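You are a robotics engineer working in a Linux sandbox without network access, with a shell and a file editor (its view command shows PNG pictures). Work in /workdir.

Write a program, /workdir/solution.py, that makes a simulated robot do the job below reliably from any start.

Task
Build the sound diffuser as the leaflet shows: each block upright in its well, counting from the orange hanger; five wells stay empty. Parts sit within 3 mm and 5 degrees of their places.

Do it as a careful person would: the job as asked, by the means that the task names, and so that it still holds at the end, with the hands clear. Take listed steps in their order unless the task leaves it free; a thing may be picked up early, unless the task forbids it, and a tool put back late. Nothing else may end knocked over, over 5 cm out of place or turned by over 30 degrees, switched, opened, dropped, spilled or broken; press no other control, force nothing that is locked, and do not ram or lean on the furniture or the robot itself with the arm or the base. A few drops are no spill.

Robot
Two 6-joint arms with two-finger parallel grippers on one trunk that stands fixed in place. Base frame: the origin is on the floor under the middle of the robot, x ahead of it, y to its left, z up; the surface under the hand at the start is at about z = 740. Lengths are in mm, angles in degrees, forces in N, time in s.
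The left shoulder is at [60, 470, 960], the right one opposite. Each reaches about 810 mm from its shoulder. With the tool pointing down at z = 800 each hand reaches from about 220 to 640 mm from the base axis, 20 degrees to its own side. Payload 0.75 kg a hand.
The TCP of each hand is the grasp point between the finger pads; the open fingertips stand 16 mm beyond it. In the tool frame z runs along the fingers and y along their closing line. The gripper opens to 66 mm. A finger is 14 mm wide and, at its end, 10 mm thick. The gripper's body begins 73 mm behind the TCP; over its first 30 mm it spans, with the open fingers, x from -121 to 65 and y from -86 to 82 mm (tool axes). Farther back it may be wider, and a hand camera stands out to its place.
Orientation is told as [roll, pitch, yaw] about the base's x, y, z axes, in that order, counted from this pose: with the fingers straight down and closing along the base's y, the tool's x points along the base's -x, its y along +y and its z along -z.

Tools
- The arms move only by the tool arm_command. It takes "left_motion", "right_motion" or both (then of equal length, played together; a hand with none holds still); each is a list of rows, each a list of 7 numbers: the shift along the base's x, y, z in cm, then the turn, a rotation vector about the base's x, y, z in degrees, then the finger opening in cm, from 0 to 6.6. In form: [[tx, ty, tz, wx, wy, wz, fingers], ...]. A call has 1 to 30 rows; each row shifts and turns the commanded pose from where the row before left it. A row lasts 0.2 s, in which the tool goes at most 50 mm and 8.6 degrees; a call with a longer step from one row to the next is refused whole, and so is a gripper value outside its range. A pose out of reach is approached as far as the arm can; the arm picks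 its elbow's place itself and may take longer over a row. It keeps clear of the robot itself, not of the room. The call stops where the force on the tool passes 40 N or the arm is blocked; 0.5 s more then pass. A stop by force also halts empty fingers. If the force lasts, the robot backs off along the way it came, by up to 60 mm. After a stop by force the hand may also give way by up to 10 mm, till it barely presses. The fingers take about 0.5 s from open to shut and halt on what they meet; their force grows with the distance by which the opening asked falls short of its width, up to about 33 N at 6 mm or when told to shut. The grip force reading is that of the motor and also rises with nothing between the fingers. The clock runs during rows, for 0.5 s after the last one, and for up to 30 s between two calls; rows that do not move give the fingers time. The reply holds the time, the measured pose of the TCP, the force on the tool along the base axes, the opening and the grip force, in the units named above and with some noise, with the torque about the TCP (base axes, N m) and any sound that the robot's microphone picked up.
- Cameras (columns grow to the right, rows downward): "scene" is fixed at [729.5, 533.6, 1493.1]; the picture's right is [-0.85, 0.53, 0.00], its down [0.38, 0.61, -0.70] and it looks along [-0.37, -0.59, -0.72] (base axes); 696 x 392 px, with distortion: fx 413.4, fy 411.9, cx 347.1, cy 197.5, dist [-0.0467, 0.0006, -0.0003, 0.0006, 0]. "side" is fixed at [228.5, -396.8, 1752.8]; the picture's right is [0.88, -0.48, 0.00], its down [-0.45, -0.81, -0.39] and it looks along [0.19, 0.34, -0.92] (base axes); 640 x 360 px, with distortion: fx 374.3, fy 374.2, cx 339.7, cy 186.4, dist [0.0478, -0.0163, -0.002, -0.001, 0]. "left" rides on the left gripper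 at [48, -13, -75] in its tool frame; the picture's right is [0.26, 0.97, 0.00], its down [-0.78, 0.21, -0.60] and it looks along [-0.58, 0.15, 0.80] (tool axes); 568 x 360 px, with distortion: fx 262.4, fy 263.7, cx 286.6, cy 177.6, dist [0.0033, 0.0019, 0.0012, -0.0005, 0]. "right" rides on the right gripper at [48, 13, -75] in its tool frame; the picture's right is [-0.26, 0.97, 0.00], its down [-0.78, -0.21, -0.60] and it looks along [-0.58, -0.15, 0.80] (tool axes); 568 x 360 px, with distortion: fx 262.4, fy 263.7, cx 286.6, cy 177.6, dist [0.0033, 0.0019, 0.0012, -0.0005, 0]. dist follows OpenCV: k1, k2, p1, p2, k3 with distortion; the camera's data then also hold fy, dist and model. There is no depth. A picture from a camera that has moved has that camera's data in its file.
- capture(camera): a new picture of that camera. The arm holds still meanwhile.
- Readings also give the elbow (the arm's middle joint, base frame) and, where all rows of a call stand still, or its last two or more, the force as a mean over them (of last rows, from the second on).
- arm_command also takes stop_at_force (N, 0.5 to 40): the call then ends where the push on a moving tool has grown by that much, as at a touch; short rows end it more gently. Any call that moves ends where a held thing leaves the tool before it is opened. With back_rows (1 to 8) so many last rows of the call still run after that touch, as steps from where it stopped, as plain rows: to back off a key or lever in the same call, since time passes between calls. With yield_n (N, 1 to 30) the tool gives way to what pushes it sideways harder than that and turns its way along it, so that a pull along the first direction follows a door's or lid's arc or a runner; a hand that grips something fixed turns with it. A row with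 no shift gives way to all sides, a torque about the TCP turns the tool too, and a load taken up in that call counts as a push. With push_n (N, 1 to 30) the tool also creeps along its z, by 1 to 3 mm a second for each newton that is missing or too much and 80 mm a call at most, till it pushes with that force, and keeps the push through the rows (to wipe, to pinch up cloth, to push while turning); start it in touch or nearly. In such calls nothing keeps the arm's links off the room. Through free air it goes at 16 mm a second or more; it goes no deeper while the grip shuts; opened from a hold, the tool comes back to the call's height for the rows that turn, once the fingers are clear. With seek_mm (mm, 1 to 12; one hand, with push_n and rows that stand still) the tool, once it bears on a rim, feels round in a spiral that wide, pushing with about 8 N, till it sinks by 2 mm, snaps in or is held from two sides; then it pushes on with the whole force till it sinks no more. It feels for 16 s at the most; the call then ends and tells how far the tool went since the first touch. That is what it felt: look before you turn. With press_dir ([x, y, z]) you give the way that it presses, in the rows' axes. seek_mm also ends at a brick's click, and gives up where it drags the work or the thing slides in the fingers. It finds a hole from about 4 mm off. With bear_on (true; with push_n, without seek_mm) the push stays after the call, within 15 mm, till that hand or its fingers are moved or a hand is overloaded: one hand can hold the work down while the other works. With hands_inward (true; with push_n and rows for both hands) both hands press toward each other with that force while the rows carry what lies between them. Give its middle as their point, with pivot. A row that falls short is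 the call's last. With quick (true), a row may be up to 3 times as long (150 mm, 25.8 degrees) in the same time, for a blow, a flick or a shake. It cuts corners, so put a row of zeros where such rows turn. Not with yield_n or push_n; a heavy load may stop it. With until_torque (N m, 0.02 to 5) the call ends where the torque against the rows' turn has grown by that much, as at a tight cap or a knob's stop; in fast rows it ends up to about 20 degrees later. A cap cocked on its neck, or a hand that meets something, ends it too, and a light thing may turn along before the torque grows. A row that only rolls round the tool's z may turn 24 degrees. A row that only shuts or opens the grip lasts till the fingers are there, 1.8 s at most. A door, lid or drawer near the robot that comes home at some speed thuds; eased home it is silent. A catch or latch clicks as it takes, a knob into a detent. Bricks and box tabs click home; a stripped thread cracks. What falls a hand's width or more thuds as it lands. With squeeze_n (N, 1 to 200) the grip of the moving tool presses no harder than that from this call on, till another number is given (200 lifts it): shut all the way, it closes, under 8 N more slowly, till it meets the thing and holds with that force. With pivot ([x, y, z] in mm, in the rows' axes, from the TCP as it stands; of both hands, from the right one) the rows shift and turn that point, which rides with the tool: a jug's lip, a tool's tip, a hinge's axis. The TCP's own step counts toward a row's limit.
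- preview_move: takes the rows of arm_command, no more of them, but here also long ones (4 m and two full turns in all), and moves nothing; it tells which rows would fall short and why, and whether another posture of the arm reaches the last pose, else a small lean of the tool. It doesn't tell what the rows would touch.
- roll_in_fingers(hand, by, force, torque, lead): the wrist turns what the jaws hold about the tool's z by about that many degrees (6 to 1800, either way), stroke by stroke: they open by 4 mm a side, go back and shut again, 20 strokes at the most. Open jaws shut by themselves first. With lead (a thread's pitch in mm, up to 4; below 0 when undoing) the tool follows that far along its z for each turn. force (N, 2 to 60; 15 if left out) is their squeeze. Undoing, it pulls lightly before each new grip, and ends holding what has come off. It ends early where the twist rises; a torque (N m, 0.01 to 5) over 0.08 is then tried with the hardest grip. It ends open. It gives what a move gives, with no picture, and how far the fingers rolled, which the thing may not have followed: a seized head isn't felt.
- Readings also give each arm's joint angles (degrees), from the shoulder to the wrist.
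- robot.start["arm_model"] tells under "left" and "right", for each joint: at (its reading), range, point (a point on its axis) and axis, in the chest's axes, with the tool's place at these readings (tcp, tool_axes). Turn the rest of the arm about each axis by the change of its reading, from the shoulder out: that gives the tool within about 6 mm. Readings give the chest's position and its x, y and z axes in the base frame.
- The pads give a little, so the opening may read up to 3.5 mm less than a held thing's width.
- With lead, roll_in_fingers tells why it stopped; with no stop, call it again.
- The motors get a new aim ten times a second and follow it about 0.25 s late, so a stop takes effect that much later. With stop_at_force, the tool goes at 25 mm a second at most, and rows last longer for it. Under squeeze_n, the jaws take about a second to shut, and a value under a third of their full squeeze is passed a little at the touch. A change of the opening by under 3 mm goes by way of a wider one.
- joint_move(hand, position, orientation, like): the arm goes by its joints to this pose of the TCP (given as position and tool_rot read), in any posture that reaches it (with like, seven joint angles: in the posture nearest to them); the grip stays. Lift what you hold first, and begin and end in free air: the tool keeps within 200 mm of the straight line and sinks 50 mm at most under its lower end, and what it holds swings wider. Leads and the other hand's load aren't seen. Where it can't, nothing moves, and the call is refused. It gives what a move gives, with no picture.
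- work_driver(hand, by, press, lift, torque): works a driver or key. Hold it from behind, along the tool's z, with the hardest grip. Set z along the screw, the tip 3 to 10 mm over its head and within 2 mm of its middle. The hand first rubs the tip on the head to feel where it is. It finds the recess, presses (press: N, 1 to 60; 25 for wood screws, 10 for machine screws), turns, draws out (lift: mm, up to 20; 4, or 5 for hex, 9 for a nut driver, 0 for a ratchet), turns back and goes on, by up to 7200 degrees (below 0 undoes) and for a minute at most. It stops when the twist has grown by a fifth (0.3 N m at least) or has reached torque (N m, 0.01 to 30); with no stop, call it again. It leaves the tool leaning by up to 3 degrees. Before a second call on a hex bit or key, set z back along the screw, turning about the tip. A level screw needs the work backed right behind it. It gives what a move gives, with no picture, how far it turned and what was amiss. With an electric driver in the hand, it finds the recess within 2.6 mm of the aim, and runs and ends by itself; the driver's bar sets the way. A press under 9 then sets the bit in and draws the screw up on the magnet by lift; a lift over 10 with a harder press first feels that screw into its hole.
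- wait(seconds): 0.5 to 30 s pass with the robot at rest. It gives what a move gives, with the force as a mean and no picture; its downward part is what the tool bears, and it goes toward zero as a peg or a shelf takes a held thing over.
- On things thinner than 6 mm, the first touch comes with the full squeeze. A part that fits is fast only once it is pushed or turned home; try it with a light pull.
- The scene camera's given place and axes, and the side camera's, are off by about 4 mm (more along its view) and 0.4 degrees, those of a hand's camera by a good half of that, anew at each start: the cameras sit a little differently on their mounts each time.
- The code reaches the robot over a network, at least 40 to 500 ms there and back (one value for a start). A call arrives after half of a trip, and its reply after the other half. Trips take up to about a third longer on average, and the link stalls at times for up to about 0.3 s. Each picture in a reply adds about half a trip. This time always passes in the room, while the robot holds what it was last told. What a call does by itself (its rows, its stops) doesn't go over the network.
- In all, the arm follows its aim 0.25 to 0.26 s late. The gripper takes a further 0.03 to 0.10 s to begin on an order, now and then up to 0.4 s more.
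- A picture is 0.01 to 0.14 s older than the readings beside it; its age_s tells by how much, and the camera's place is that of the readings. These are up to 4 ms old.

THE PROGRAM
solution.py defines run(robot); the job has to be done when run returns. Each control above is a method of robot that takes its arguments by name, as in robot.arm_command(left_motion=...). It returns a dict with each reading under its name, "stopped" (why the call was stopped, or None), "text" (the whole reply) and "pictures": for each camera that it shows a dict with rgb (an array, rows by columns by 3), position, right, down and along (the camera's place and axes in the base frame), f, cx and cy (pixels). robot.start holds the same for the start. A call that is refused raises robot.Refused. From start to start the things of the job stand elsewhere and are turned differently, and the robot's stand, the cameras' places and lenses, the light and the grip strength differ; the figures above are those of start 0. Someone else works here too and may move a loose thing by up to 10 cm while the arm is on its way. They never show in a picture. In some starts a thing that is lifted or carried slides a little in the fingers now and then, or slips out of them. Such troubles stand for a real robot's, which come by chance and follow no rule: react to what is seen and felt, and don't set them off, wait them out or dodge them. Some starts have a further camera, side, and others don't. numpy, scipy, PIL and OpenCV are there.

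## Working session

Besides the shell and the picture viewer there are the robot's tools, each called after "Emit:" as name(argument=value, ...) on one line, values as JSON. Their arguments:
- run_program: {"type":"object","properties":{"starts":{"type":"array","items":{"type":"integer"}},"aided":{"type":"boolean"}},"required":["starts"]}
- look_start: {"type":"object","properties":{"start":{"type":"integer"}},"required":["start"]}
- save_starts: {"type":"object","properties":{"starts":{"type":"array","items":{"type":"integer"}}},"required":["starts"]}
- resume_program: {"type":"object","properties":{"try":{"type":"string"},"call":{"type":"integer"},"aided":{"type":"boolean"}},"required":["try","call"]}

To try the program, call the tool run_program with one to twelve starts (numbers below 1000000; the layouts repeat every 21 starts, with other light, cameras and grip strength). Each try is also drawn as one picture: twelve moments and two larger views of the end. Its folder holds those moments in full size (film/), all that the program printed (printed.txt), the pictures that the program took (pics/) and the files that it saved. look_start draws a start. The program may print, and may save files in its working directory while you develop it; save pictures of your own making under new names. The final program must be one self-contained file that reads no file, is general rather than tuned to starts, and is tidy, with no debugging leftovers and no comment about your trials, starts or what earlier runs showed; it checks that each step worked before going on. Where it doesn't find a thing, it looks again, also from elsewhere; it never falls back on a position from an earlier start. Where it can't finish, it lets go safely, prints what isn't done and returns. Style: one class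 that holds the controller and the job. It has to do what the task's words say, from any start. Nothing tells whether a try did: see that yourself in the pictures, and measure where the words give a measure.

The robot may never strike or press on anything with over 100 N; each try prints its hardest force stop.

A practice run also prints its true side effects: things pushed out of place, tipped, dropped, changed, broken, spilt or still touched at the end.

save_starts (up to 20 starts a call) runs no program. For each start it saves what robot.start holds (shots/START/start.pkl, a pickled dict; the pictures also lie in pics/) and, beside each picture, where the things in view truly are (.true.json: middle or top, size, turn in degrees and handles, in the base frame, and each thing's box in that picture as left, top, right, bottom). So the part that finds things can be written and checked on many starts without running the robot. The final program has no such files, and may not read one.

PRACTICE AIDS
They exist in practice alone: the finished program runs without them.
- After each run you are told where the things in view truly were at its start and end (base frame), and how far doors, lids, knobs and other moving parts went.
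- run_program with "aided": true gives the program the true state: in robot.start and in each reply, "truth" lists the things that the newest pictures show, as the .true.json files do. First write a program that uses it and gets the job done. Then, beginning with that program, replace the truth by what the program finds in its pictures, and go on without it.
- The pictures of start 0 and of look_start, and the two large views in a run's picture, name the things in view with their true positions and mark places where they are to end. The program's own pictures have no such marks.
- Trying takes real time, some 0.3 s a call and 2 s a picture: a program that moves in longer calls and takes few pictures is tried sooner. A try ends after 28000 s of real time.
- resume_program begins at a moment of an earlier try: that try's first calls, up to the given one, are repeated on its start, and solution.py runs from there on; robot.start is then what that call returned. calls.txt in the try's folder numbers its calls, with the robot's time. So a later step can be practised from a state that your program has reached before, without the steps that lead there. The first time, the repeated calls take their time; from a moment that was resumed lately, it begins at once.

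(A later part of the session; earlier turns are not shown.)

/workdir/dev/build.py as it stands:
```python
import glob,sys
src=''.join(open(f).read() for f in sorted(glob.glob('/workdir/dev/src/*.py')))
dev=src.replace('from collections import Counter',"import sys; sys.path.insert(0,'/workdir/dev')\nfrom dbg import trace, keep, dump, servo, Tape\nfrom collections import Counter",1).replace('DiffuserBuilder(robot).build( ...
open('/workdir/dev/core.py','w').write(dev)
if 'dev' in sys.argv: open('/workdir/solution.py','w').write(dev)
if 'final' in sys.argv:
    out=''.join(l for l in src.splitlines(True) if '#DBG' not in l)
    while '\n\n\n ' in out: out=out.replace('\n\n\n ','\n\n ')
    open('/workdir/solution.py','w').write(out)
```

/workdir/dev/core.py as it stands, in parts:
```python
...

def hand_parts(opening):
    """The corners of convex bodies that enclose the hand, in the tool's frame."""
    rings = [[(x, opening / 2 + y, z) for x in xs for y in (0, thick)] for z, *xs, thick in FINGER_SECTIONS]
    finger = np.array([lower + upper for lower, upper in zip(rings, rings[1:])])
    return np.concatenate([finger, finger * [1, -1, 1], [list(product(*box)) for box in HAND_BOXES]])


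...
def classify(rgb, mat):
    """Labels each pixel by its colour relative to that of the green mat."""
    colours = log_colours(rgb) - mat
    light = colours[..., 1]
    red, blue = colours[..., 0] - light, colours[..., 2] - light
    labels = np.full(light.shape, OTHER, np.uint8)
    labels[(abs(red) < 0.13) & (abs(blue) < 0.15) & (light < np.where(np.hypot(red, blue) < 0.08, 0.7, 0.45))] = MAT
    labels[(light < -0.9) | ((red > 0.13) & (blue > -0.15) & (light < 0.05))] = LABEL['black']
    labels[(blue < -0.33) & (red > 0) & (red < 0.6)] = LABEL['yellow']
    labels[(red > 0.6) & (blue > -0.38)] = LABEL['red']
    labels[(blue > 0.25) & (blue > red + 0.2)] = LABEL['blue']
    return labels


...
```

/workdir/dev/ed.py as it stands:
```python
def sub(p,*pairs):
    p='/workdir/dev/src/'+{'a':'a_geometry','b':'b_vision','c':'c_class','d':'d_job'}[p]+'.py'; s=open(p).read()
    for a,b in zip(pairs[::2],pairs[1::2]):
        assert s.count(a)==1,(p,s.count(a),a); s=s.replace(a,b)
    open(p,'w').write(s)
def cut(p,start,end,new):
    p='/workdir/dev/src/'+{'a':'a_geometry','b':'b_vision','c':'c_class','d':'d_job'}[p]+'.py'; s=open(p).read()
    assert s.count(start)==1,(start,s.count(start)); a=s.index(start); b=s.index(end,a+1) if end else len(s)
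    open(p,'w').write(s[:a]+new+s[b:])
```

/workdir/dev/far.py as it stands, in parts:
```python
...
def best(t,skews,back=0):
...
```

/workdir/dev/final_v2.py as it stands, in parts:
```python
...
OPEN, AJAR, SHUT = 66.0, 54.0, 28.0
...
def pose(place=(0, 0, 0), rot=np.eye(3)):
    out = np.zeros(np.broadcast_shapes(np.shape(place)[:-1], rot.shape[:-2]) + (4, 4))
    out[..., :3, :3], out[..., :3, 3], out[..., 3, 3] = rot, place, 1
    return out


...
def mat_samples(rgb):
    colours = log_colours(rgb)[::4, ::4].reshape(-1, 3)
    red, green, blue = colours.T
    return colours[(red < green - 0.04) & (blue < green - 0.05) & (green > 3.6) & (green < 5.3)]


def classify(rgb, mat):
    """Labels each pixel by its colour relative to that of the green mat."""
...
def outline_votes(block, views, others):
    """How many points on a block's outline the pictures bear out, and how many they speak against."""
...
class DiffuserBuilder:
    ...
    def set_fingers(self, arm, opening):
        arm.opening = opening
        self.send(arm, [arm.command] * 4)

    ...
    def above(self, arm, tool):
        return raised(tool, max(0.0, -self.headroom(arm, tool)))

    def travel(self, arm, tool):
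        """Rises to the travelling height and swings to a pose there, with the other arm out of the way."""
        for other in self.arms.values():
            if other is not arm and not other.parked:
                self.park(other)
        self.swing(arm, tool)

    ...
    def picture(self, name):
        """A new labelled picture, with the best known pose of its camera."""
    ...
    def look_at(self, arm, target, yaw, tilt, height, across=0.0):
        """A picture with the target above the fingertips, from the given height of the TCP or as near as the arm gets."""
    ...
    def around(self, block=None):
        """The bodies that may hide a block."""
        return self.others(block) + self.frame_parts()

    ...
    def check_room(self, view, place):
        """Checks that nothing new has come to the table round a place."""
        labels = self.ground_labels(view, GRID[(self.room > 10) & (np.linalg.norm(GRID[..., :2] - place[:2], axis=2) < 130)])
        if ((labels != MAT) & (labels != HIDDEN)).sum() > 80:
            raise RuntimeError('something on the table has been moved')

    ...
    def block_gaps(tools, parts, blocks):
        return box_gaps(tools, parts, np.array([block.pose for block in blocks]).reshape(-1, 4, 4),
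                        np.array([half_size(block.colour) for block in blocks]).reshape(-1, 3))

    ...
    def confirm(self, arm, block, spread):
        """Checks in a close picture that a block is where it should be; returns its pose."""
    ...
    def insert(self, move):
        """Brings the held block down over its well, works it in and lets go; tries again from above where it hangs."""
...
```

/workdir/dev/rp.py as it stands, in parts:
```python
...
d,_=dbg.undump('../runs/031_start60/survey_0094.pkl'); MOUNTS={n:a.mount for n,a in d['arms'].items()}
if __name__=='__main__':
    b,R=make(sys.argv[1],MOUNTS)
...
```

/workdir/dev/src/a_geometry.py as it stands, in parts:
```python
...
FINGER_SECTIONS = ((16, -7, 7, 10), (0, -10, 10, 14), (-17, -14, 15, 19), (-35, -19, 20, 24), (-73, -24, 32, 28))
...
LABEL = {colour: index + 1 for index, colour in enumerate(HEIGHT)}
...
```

View /workdir/dev/z.png

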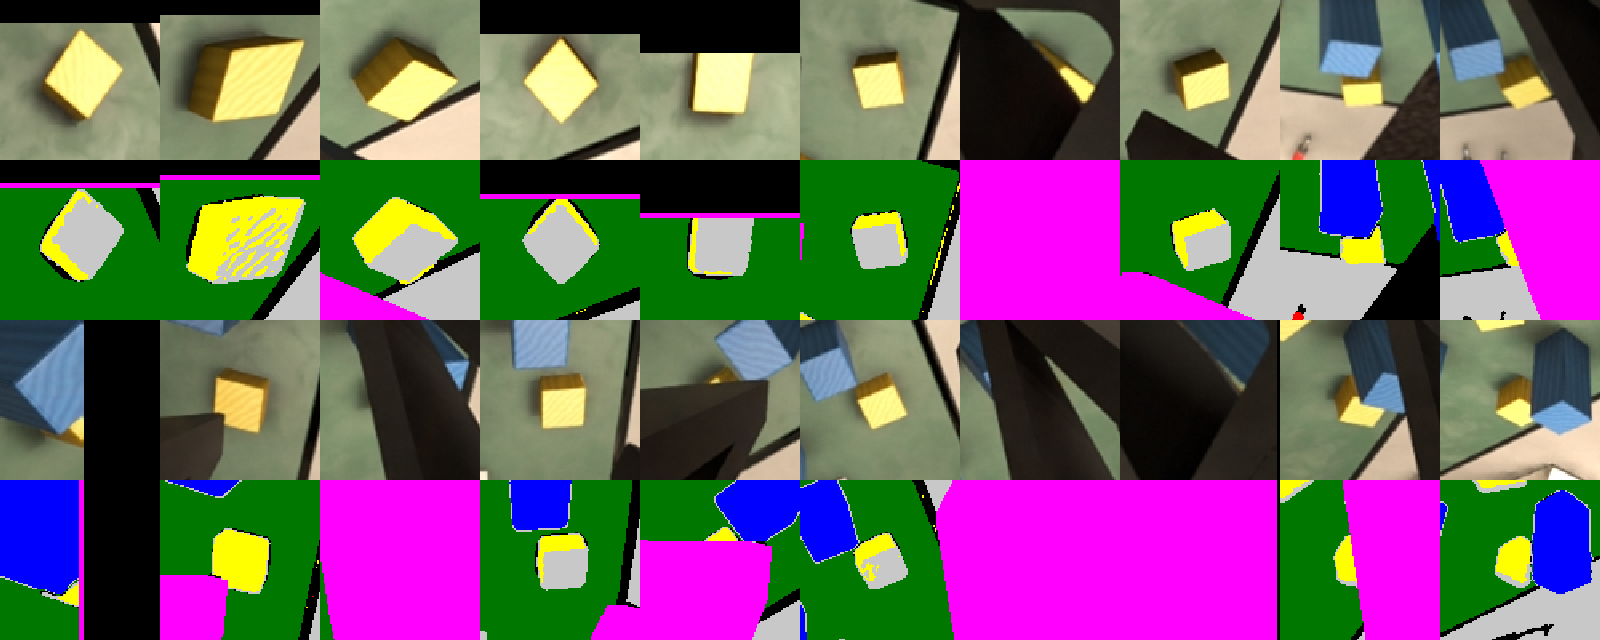

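```bash
cd /workdir/dev; cat tr.py; grep -n "" ../runs/033_start76/calls.txt | sed -n '1,3p;600,640p' | cut -c1-200; ls ../runs/033_start76/pics | grep png | wc -l;  ls ../runs/033_start76/pics | grep png | sort -n | tail -3
```

```text
import sys,glob,re,os
from PIL import Image, ImageDraw
def caps(run):
    calls=[l.split() for l in open(f'../runs/{run}/calls.txt')]
    cap=[int(c[0]) for c in calls if c[3]=='capture']
    pics=sorted((p for p in os.listdir(f'../runs/{run}/pics') if p.endswith('png') and not p.startswith('000')),key=lambda p:int(p.split('_')[0]))
    return calls,cap,pics
tiles=[]
for run in sys.argv[1:]:
    calls,cap,pics=caps(run)
    starts=[i for i in range(45,len(cap)-22) if cap[i+22]-cap[i]<=50]
    starts=[i for i in starts if i-1 not in starts]
    print(run,len(cap),len(pics),[(cap[i],pics[i]) for i in starts])
    for i in starts:
        for j in range(i-3,i+1):
            im=Image.open(f'../runs/{run}/pics/{pics[j]}').convert('RGB').resize((426,270)); ImageDraw.Draw(im).text((4,4),f'{run} call {cap[j]} {pics[j]}',fill='white'); tiles.append(im)
W=Image.new('RGB',(4*426,(len(tiles)+3)//4*270))
for i,im in enumerate(tiles): W.paste(im,(i%4*426,i//4*270))
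W.save('z.png')
1:1 1.7 s joint_move
2:2 3.5 s joint_move
3:3 3.6 s capture
600:600 1165.0 s arm_command
601:601 1165.1 s capture
602:602 1167.8 s arm_command
603:603 1171.3 s arm_command
604:604 1171.4 s capture
605:605 1174.3 s arm_command
606:606 1176.3 s arm_command
607:607 1176.3 s capture
608:608 1178.4 s arm_command
609:609 1181.2 s arm_command
610:610 1182.2 s arm_command
611:611 1183.9 s arm_command
612:612 1186.1 s arm_command
613:613 1187.8 s arm_command
614:614 1189.4 s arm_command
615:615 1191.3 s arm_command
616:616 1191.4 s capture
617:617 1194.6 s arm_command
618:618 1200.2 s arm_command
619:619 1200.2 s capture
620:620 1202.1 s arm_command
621:621 1202.1 s capture
622:622 1204.5 s arm_command
623:623 1206.1 s arm_command
624:624 1206.1 s capture
625:625 1208.9 s arm_command
626:626 1213.7 s arm_command
627:627 1213.8 s capture
628:628 1215.7 s arm_command
629:629 1217.7 s arm_command
630:630 1217.8 s capture
631:631 1219.8 s arm_command
632:632 1222.6 s arm_command
633:633 1223.6 s arm_command
634:634 1225.1 s arm_command
635:635 1226.1 s arm_command
636:636 1228.2 s arm_command
637:637 1230.4 s arm_command
638:638 1232.4 s arm_command
639:639 1233.9 s arm_command
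640:640 1235.9 s arm_command
605
1846_left.png
1848_left.png
1849_left.png
```

```bash
cd /workdir/dev; python tr.py 033_start76
```

```text
033_start76 601 601 [(541, '592_left.png'), (789, '847_left.png'), (797, '855_left.png'), (991, '1055_left.png'), (1151, '1218_right.png'), (1430, '1501_left.png'), (1442, '1514_right.png'), (1591, '1665_left.png'), (1630, '1704_left.png'), (1653, '1727_left.png'), (1674, '1749_right.png'), (1693, '1768_left.png'), (1716, '1791_left.png')]
```

View /workdir/dev/z.png

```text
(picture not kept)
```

```bash
cd /workdir/dev; cat > /tmp/sh.py <<'E'
import sys,os
from PIL import Image, ImageDraw
run=sys.argv[1]; lo,hi=int(sys.argv[2]),int(sys.argv[3])
P=sorted((p for p in os.listdir(f'/workdir/runs/{run}/pics') if p.endswith('png') and lo<=int(p.split('_')[0])<=hi),key=lambda p:int(p.split('_')[0]))
W=Image.new('RGB',(5*340,(len(P)+4)//5*216))
for i,p in enumerate(P):
    im=Image.open(f'/workdir/runs/{run}/pics/{p}').convert('RGB').resize((340,216)); ImageDraw.Draw(im).text((4,4),p,fill='white'); W.paste(im,(i%5*340,i//5*216))
W.save('/workdir/dev/z.png')
E
python /tmp/sh.py 033_start76 975 1052
```

```text
(no output)
```

View /workdir/dev/z.png

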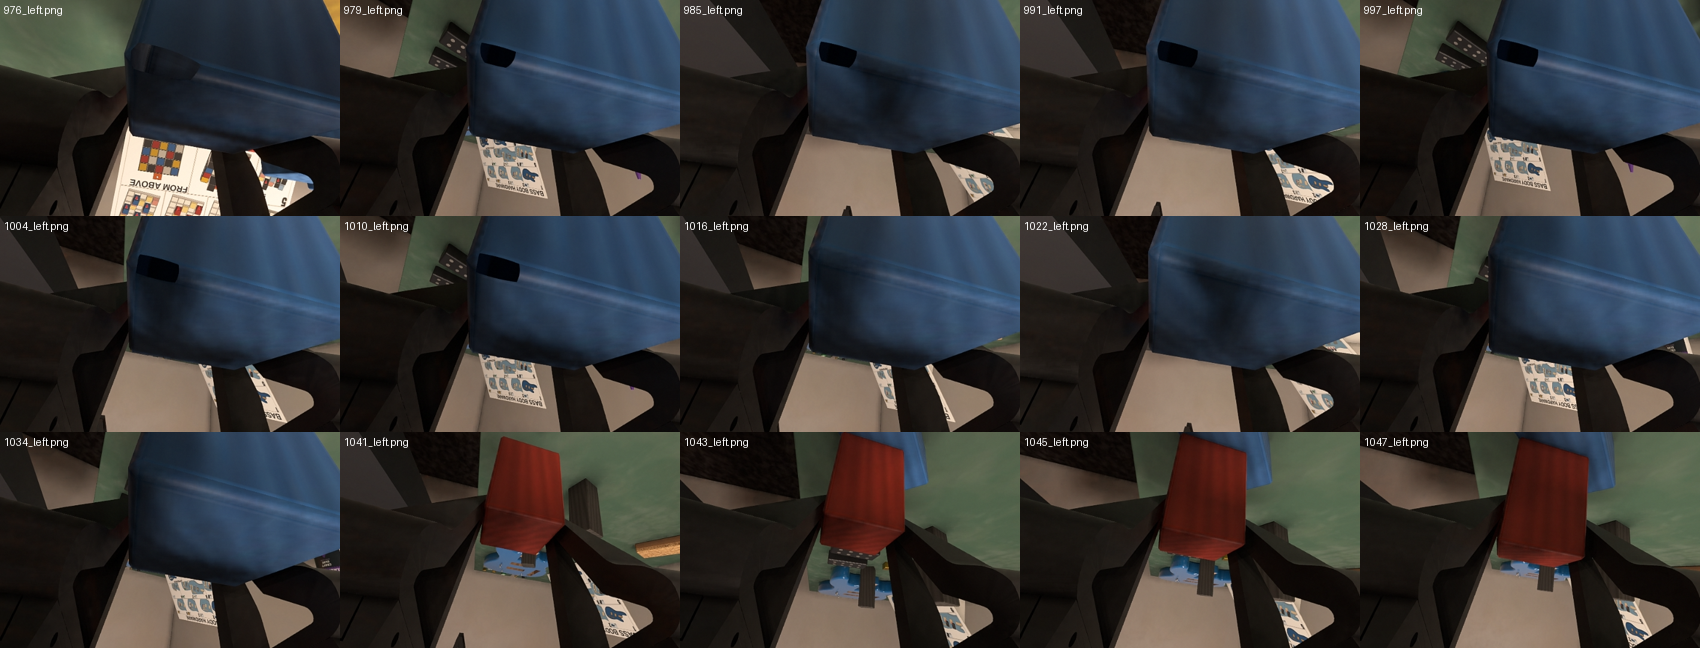

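```bash
cd /workdir/dev; python /tmp/sh.py 033_start76 1100 1208; awk '$1>=1030 && $1<=1142' ../runs/033_start76/calls.txt | awk '{printf "%s:%s:%s ", $1,$2,substr($4,1,3)}'; echo; cat dv.py; sed -n 1,200p dbg.py | head -80
```

```text
1030:2072.9:cap 1031:2078.0:arm 1032:2078.1:cap 1033:2081.9:arm 1034:2081.9:cap 1035:2086.2:arm 1036:2086.2:cap 1037:2088.8:arm 1038:2088.9:cap 1039:2093.1:arm 1040:2093.2:cap 1041:2095.4:arm 1042:2095.4:cap 1043:2097.4:arm 1044:2097.4:cap 1045:2132.2:arm 1046:2132.2:cap 1047:2137.8:arm 1048:2137.9:cap 1049:2142.9:arm 1050:2143.0:cap 1051:2146.8:arm 1052:2146.9:cap 1053:2148.9:arm 1054:2149.0:cap 1055:2154.2:arm 1056:2154.3:cap 1057:2156.7:arm 1058:2156.7:cap 1059:2159.8:arm 1060:2159.8:cap 1061:2163.0:arm 1062:2163.8:joi 1063:2170.4:arm 1064:2170.4:cap 1065:2175.7:arm 1066:2175.7:cap 1067:2182.0:arm 1068:2182.0:cap 1069:2184.7:arm 1070:2184.7:cap 1071:2186.9:arm 1072:2187.0:cap 1073:2192.1:arm 1074:2192.2:cap 1075:2194.2:arm 1076:2194.3:cap 1077:2196.1:arm 1078:2196.1:cap 1079:2211.2:arm 1080:2211.2:cap 1081:2215.2:arm 1082:2215.3:cap 1083:2218.9:arm 1084:2219.0:cap 1085:2223.1:arm 1086:2223.1:cap 1087:2225.8:arm 1088:2225.8:cap 1089:2229.4:arm 1090:2229.5:cap 1091:2232.2:arm 1092:2232.2:cap 1093:2234.0:arm 1094:2234.1:cap 1095:2237.9:arm 1096:2238.7:joi 1097:2245.3:arm 1098:2246.1:arm 1099:2246.1:cap 1100:2251.7:arm 1101:2251.8:cap 1102:2256.0:arm 1103:2256.1:cap 1104:2260.5:arm 1105:2260.6:cap 1106:2263.8:arm 1107:2263.8:cap 1108:2268.5:arm 1109:2268.5:cap 1110:2270.8:arm 1111:2270.8:cap 1112:2273.6:arm 1113:2273.7:cap 1114:2294.4:arm 1115:2294.4:cap 1116:2295.6:arm 1117:2295.7:cap 1118:2298.1:arm 1119:2299.6:arm 1120:2299.7:cap 1121:2302.2:arm 1122:2305.8:arm 1123:2305.8:cap 1124:2309.1:arm 1125:2310.3:arm 1126:2310.3:cap 1127:2311.6:arm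 1128:2311.7:cap 1129:2313.5:arm 1130:2314.9:arm 1131:2316.4:arm 1132:2318.4:arm 1133:2318.4:cap 1134:2320.2:arm 1135:2322.0:arm 1136:2325.6:arm 1137:2326.3:joi 1138:2329.5:arm 1139:2329.5:cap 1140:2332.8:arm 1141:2332.8:cap 1142:2336.5:arm 
import os
os.environ['OMP_NUM_THREADS']=os.environ['OPENBLAS_NUM_THREADS']='1'
from core import *
from lib import sheet
import pickle, json, glob, time
np.set_printoptions(linewidth=200,suppress=True,precision=2)
def log(run,s): return pickle.load(open(f'/workdir/runs/{run:03d}_start{s}/log.pkl','rb'))
PAL=np.array([(40,110,60),(255,220,0),(230,30,30),(40,90,255),(0,0,0),(220,220,220),(150,0,150)],np.uint8)
def dots(im,uv,col=(255,0,0),k=2):
    for u in uv:
        if abs(u).max()<5000: cv2.circle(im,tuple(np.round((u+.5)*k-.5).astype(int).tolist()),1,col,-1)
def big(v,k=2): return cv2.resize(v.rgb,None,fx=k,fy=k,interpolation=cv2.INTER_CUBIC)
def scatter(x,y,c,title='',W=260,H=240):
    im=np.full((H,W,3),255,np.uint8); x0,x1,y0,y1=x.min(),x.max()+1e-6,y.min(),y.max()+1e-6
    for a,b,k in zip(x,y,c): cv2.circle(im,(int(8+(a-x0)/(x1-x0)*(W-16)),int(H-18-(b-y0)/(y1-y0)*(H-36))),1,(220,0,0) if k>0 else (0,0,220),-1)
    cv2.putText(im,'%s y %.2f..%.2f'%(title,y0,y1),(2,12),0,.42,(0,0,0)); cv2.putText(im,'x %.2f..%.2f'%(x0,x1),(2,H-3),0,.42,(0,0,0)); im[:,-1]=im[-1]=0; return im
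import os,pickle,time,io
os.environ['OMP_NUM_THREADS']=os.environ['OPENBLAS_NUM_THREADS']='1'
import numpy as np, cv2
cv2.setNumThreads(1)
np.set_printoptions(linewidth=250,suppress=True,precision=1)
LIVE='/runs/' in os.getcwd()
OUT=open('out.txt','w') if LIVE else None
S={'call':0,'n':0,'quiet':False,'hook':None}
import json
DROPS=json.load(open('/workdir/dev/drops.json')).get(os.getcwd().split('start')[-1],[]) if LIVE else []
S['move']=0; S['due']=None
def trace(*a):
    if a[0]=='MOVE': S['move']+=1; S['due']=None
    if a[0]=='  gripped': S['due']=dict(map(tuple,DROPS)).get(S['move'])
    if not S['quiet']: print('%4d'%S['call'],*a,file=OUT,flush=True)
class Pk(pickle.Pickler):
    def persistent_id(self,o): return 'robot' if isinstance(o,Tape) else None
    def reducer_override(self,o):
        if type(o).__name__=='DiffuserBuilder': return (dict,(list(o.__dict__.items()),))
        return NotImplemented
class Up(pickle.Unpickler):
    def persistent_load(self,p): return None
def dump(name,o):
    if LIVE:
        with open('%s_%04d.pkl'%(name,S['call']),'wb') as f: Pk(f).dump(o)
def undump(path): return Up(open(path,'rb')).load()
def keep(b,view):
    view.call=S['call']
    if LIVE:
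        os.makedirs('views',exist_ok=True)
        with open('views/%04d.pkl'%S['call'],'wb') as f: Pk(f).dump((view,b.frame,b.blocks,{n:{k:v for k,v in vars(a).items() if k!='sightings'} for n,a in b.arms.items()}))
class Tape:
    def __init__(s,robot): s.robot=robot; s.start=robot.start; s.Refused=robot.Refused
    def __getattr__(s,name):
        def call(**k):
            S['call']+=1
            if name=='arm_command' and S['due'] is not None:
                S['due']-=1
                if S['due']==0:
                    S['due']=None; (key,rows),=k.items()
                    r=s.robot.arm_command(**{key:rows[:min(len(rows)//2+1,22)]+[[0]*6+[5.0]]*3+[[0]*6+[2.8]]*4}); r=dict(r); r['stopped']='test drop'
                    trace('TESTDROP',r['text'][-200:].replace('\n',' | ')); return r
            r=getattr(s.robot,name)(**k)
            if r.get('stopped') or 'sound' in r.get('text','').lower() or 'short' in r.get('text','').lower(): trace('TEXT',name,r.get('stopped'),'|',[l for l in r['text'].split('\n') if not l.startswith(('left_','right_','chest','time_s'))])
            return r
        return call
def servo(b,arm,rows,last,reply):
    if LIVE:
        with open('servo.pkl','ab') as f: pickle.dump((S['call'],arm.name,np.array(rows),last,arm.q,arm.read,arm.drag,arm.lead,arm.force,reply[arm.name+'_wrist_torque'],b.load(arm),arm.gap,reply[arm.name+'_grip_force'],reply['time_s']),f)
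def restore(cls,robot,run,call):
    import glob
    f=[f for f in sorted(glob.glob(f'/workdir/runs/{run}/survey_*.pkl')) if int(f[-8:-4])<=call][-1]
    d,_=undump(f); b=cls.__new__(cls); b.__dict__.update(d); b.robot=Tape(robot); S['call']=call
    if int(f[-8:-4])<call:
        _,b.frame,b.blocks,A=undump(f'/workdir/runs/{run}/views/{call:04d}.pkl')
        for n,a in A.items(): vars(b.arms[n]).update(a)
    return b
```

View /workdir/dev/z.png

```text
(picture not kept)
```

```bash
cd /workdir/dev; python /tmp/sh.py 033_start76 936 980; awk '$1>=880 && $1<=995' ../runs/033_start76/calls.txt | awk '{printf "%s:%s:%s ", $1,$2,substr($4,1,3)}'
```

```text
880:1699.1:arm 881:1699.2:cap 882:1703.0:arm 883:1703.2:cap 884:1705.2:arm 885:1705.3:cap 886:1707.5:arm 887:1707.6:cap 888:1740.9:arm 889:1741.0:cap 890:1742.2:arm 891:1742.3:cap 892:1744.8:arm 893:1746.0:arm 894:1747.5:arm 895:1747.6:cap 896:1751.0:arm 897:1756.6:arm 898:1756.7:cap 899:1760.0:arm 900:1760.0:cap 901:1761.7:arm 902:1763.3:arm 903:1765.2:arm 904:1765.3:cap 905:1783.4:arm 906:1790.0:arm 907:1790.1:cap 908:1792.1:arm 909:1792.2:cap 910:1794.7:arm 911:1795.9:arm 912:1797.1:arm 913:1798.6:arm 914:1798.7:cap 915:1801.4:arm 916:1805.2:arm 917:1805.2:cap 918:1807.4:arm 919:1808.8:arm 920:1814.6:arm 921:1815.4:joi 922:1820.8:arm 923:1820.8:cap 924:1823.2:arm 925:1824.5:arm 926:1829.7:arm 927:1830.5:joi 928:1836.1:arm 929:1836.2:cap 930:1838.5:arm 931:1839.7:arm 932:1845.1:arm 933:1845.8:joi 934:1851.7:arm 935:1851.7:cap 936:1854.0:arm 937:1855.2:arm 938:1860.8:arm 939:1861.5:joi 940:1867.1:arm 941:1867.2:cap 942:1869.5:arm 943:1870.8:arm 944:1876.2:arm 945:1877.0:joi 946:1882.9:arm 947:1882.9:cap 948:1885.3:arm 949:1886.6:arm 950:1892.2:arm 951:1893.0:joi 952:1898.8:arm 953:1898.8:cap 954:1901.3:arm 955:1902.4:arm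 956:1908.0:arm 957:1908.8:joi 958:1914.4:arm 959:1914.4:cap 960:1916.9:arm 961:1918.0:arm 962:1923.4:arm 963:1924.2:joi 964:1930.0:arm 965:1930.0:cap 966:1932.4:arm 967:1933.5:arm 968:1939.1:arm 969:1939.9:joi 970:1945.7:arm 971:1945.7:cap 972:1948.1:arm 973:1949.5:arm 974:1955.0:arm 975:1955.8:joi 976:1961.3:arm 977:1961.4:cap 978:1964.7:arm 979:1964.8:cap 980:1966.4:arm 981:1966.5:cap 982:1968.2:arm 983:1968.3:cap 984:1970.3:arm 985:1971.8:arm 986:1974.8:arm 987:1976.2:arm 988:1981.3:arm 989:1982.2:joi 990:1985.4:arm 991:1985.4:cap 992:1988.7:arm 993:1988.8:cap 994:1992.4:arm 995:1992.5:cap 
```

View /workdir/dev/z.png

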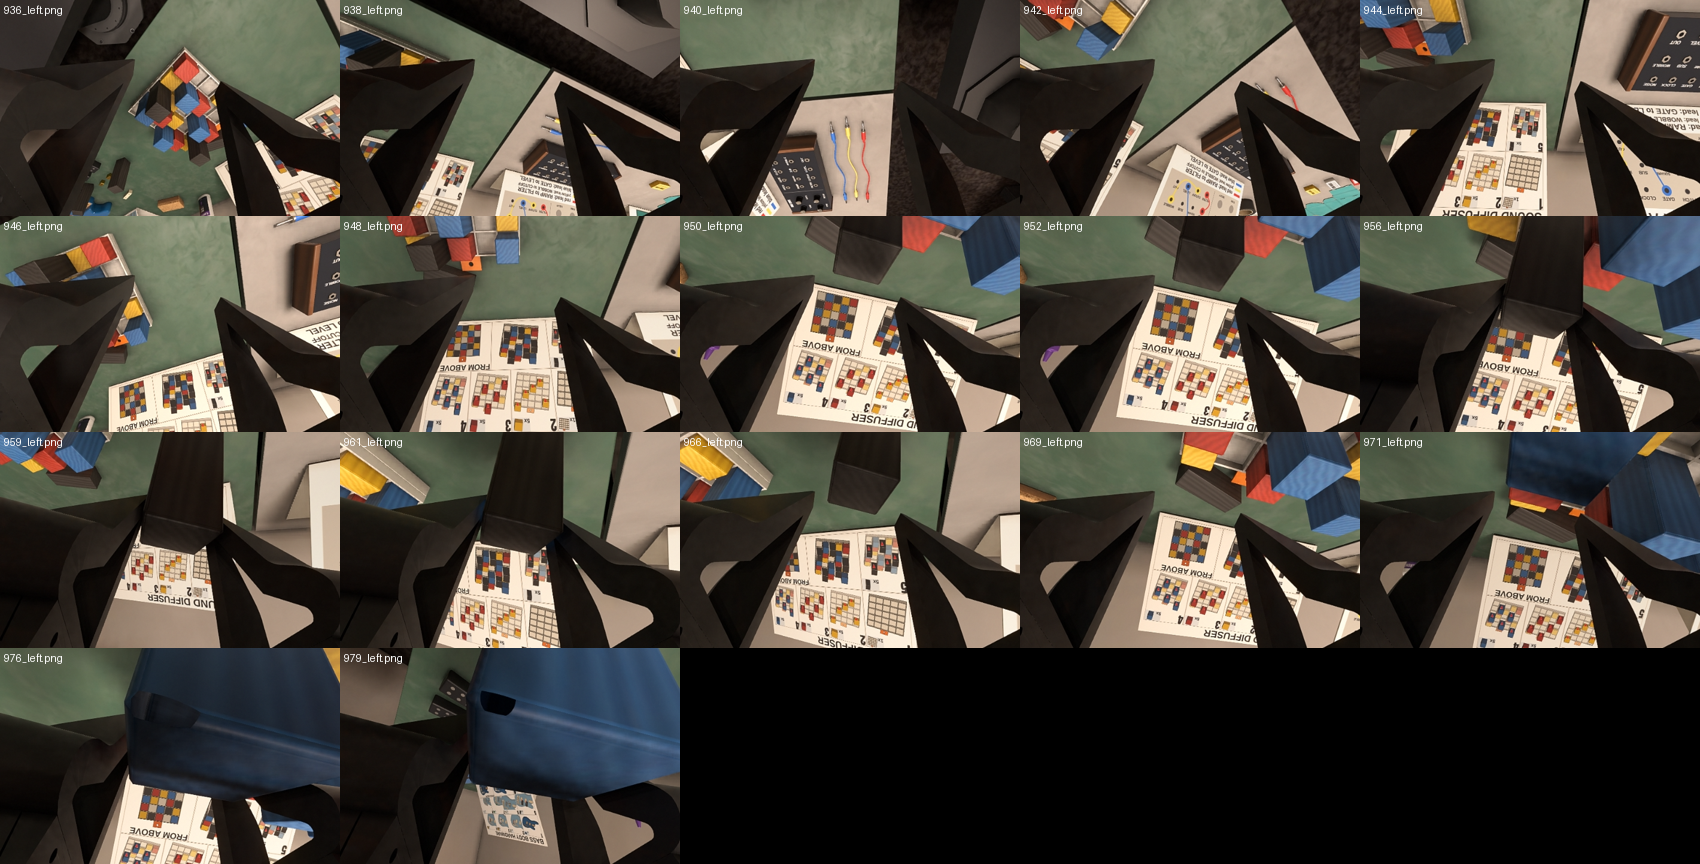

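```bash
cd /workdir/dev; cp -r src src_ctx10; grep -n "hand_parts" src/*.py | cut -c1-170; grep -n -A16 "def sweep(self" src/d_job.py; python - <<'E'
from ed import *
sub('a','''def hand_parts(opening):
    """The corners of convex bodies that enclose the hand, in the tool's frame."""
    rings = [[(x, opening / 2 + y, z) for x in xs for y in (0, thick)] for z, *xs, thick in FINGER_SECTIONS]
''','''def hand_parts(opening, free=0.0):
    """The corners of convex bodies, in the tool's frame, that enclose the hand and all but free mm between its fingers."""
    rings = [[(x, y, z) for x in xs for y in (free / 2, opening / 2 + thick)] for z, *xs, thick in FINGER_SECTIONS]
''')
sub('b','''    """Labels each pixel by its colour relative to that of the green mat."""
''','''    """Labels each pixel by its colour relative to that of the green mat; overexposed yellow looks paler."""
''','''    labels[(blue < -0.33) & (red > 0) & (red < 0.6)] = LABEL['yellow']
''','''    pale = np.interp(light + mat[1], np.log([225, 250]), [-0.33, -0.05])
    labels[(blue < pale) & (red > 0) & (red < 0.6)] = LABEL['yellow']
''')
E
```

```text
src/a_geometry.py:205:def hand_parts(opening):
src/c_class.py:162:        points = hand_parts(OPEN).reshape(-1, 3)
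src/d_job.py:21:        hand = hand_parts(opening)
src/d_job.py:43:            astride = self.block_gaps(tools.reshape(-1, 4, 4), hand_parts(opening), [block]).reshape(len(ways), -1) > 3
src/d_job.py:156:        gaps = self.block_gaps(np.array([move.start, move.end]) @ move.hold, hand_parts(move.opening), move.movable).min(0)
src/d_job.py:201:            holds = holds[abs(self.block_gaps(block.pose @ holds, hand_parts(0), [block])[:, 0] - 5.5) < 2.5]
src/d_job.py:215:        hinders = (box_gaps(tools, hand_parts(AJAR), spots, np.tile(half_size(colour), (len(spots), 1))) < 15).any(0)
313:    def sweep(self, move):
314-        """Pushes a block over the table with the shut fingertips, and looks where it has got to."""
315-        arm, block, start = move.arm, move.block, move.start @ move.hold
316-        arm.opening = AJAR
317-        self.travel(arm, self.above(arm, start))
318-        self.check_room(self.picture(arm.name), move.start[:3, 3])
319-        self.confirm(arm, block, block.spread)
320-        self.set_fingers(arm, move.opening)
321-        self.glide(arm, raised(start, 34), step=15)
322-        self.settle(arm, start, (0, 0, 0), 2.5, step=6, tries=3)
323-        self.glide(arm, move.end @ move.hold, step=5, learn=0)
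324-        trace('  swept', (self.tool(arm) - move.end @ move.hold)[:3, 3], 'F', arm.force)  #DBG
325-        self.glide(arm, self.above(arm, self.tool(arm)), learn=0)
326-        self.set_fingers(arm, AJAR)
327-        self.survey([])
328-
329-    def insert(self, move):
```

```bash
cd /workdir/dev; python - <<'E'
from ed import *
sub('d','''            astride = self.block_gaps(tools.reshape(-1, 4, 4), hand_parts(opening), [block]).reshape(len(ways), -1) > 3
''','''            astride = self.block_gaps(tools.reshape(-1, 4, 4), hand_parts(opening, opening), [block]).reshape(len(ways), -1) > 3
''','''        arm.opening = AJAR
        self.travel(arm, self.above(arm, start))
        self.check_room(self.picture(arm.name), move.start[:3, 3])
        self.confirm(arm, block, block.spread)
        self.set_fingers(arm, move.opening)
''','''        arm.opening = AJAR
        x, y, _ = block.pose[:3, 3] - arm.shoulder
        view = self.look_at(arm, block.pose[:3, 3], np.degrees(np.arctan2(y, x)), 20, 960)
        if view is None or np.less(*outline_votes(block, [view], self.around(block))):
            raise RuntimeError(f'a {block.colour} block is not where it should be')
        self.check_room(view, move.start[:3, 3])
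        self.travel(arm, self.above(arm, start))
        self.set_fingers(arm, move.opening)
''')
E
python build.py; nproc; free -g | head -2
cat > /tmp/cc.py <<'E'
import sys; sys.path.insert(0,'/workdir/dev')
from dv import *
import final_v2 as old, os
from PIL import Image
from multiprocessing import Pool
def one(d):
    P=sorted((p for p in os.listdir(d+'/pics') if p.endswith('png')),key=lambda p:int(p.split('_')[0])); out=[]
    for cam in ('left','right'):
        Q=[p for p in P if p.endswith(cam+'.png')]
        if len(Q)<20: continue
        ld=lambda p:np.array(Image.open(d+'/pics/'+p).convert('RGB'))
        mat=np.median(np.concatenate([mat_samples(ld(p)) for p in Q[:8]]),0); best=(0,); tot=0
        for p in Q[1:22:2]+Q[22::14]:
            rgb=ld(p); a,b=old.classify(rgb,mat),classify(rgb,mat); ch=(a!=b); tot+=ch.sum()
            if ch.sum()>best[0]: best=(ch.sum(),p,rgb,ch)
        out.append((tot,d[-11:],cam,best))
    return out
if __name__=='__main__':
    D=[d for d in sorted(glob.glob('/workdir/runs/0*_start*')) if os.path.isdir(d+'/pics') and int(d.split('/')[-1][:3])>=20]
    R=sorted(sum(Pool(4).map(one,D),[]),key=lambda r:-r[0]); print(len(R),[(r[0],r[1],r[2]) for r in R[:24]])
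    T=[]
    for tot,d,cam,(n,p,rgb,ch) in R[:12]:
        im=rgb.copy(); im[ch]=(255,0,255); t=cv2.resize(np.hstack([rgb,im]),(760,240),interpolation=cv2.INTER_AREA); cv2.putText(t,f'{d} {p} {n}',(3,12),0,.45,(255,255,255)); T.append(t)
    cv2.imwrite('/workdir/dev/z.png',np.vstack([np.hstack(T[i:i+2]) for i in range(0,12,2)])[...,::-1])
E
time python /tmp/cc.py
```

```text
2
               total        used        free      shared  buff/cache   available
Mem:               3           0           3           0           0           3
107 [(np.int64(11536), '033_start84', 'left'), (np.int64(2910), '022_start41', 'right'), (np.int64(2061), '033_start85', 'left'), (np.int64(1667), '022_start41', 'left'), (np.int64(1514), '033_start84', 'right'), (np.int64(776), '033_start76', 'left'), (np.int64(380), '030_start61', 'right'), (np.int64(380), '033_start82', 'right'), (np.int64(214), '021_start28', 'left'), (np.int64(151), '022_start32', 'left'), (np.int64(123), '033_start85', 'right'), (np.int64(122), '033_start81', 'left'), (np.int64(113), '022_start29', 'right'), (np.int64(67), '023_start42', 'right'), (np.int64(61), '023_start42', 'left'), (np.int64(60), '021_start22', 'right'), (np.int64(60), '030_start75', 'left'), (np.int64(52), '/028_start3', 'right'), (np.int64(47), '/025_start1', 'left'), (np.int64(41), '022_start39', 'left'), (np.int64(39), '033_start82', 'left'), (np.int64(38), '033_start80', 'left'), (np.int64(25), '021_start28', 'right'), (np.int64(23), '022_start34', 'left')]
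real	1m11.433s
user	2m0.362s
sys	0m15.758s
```

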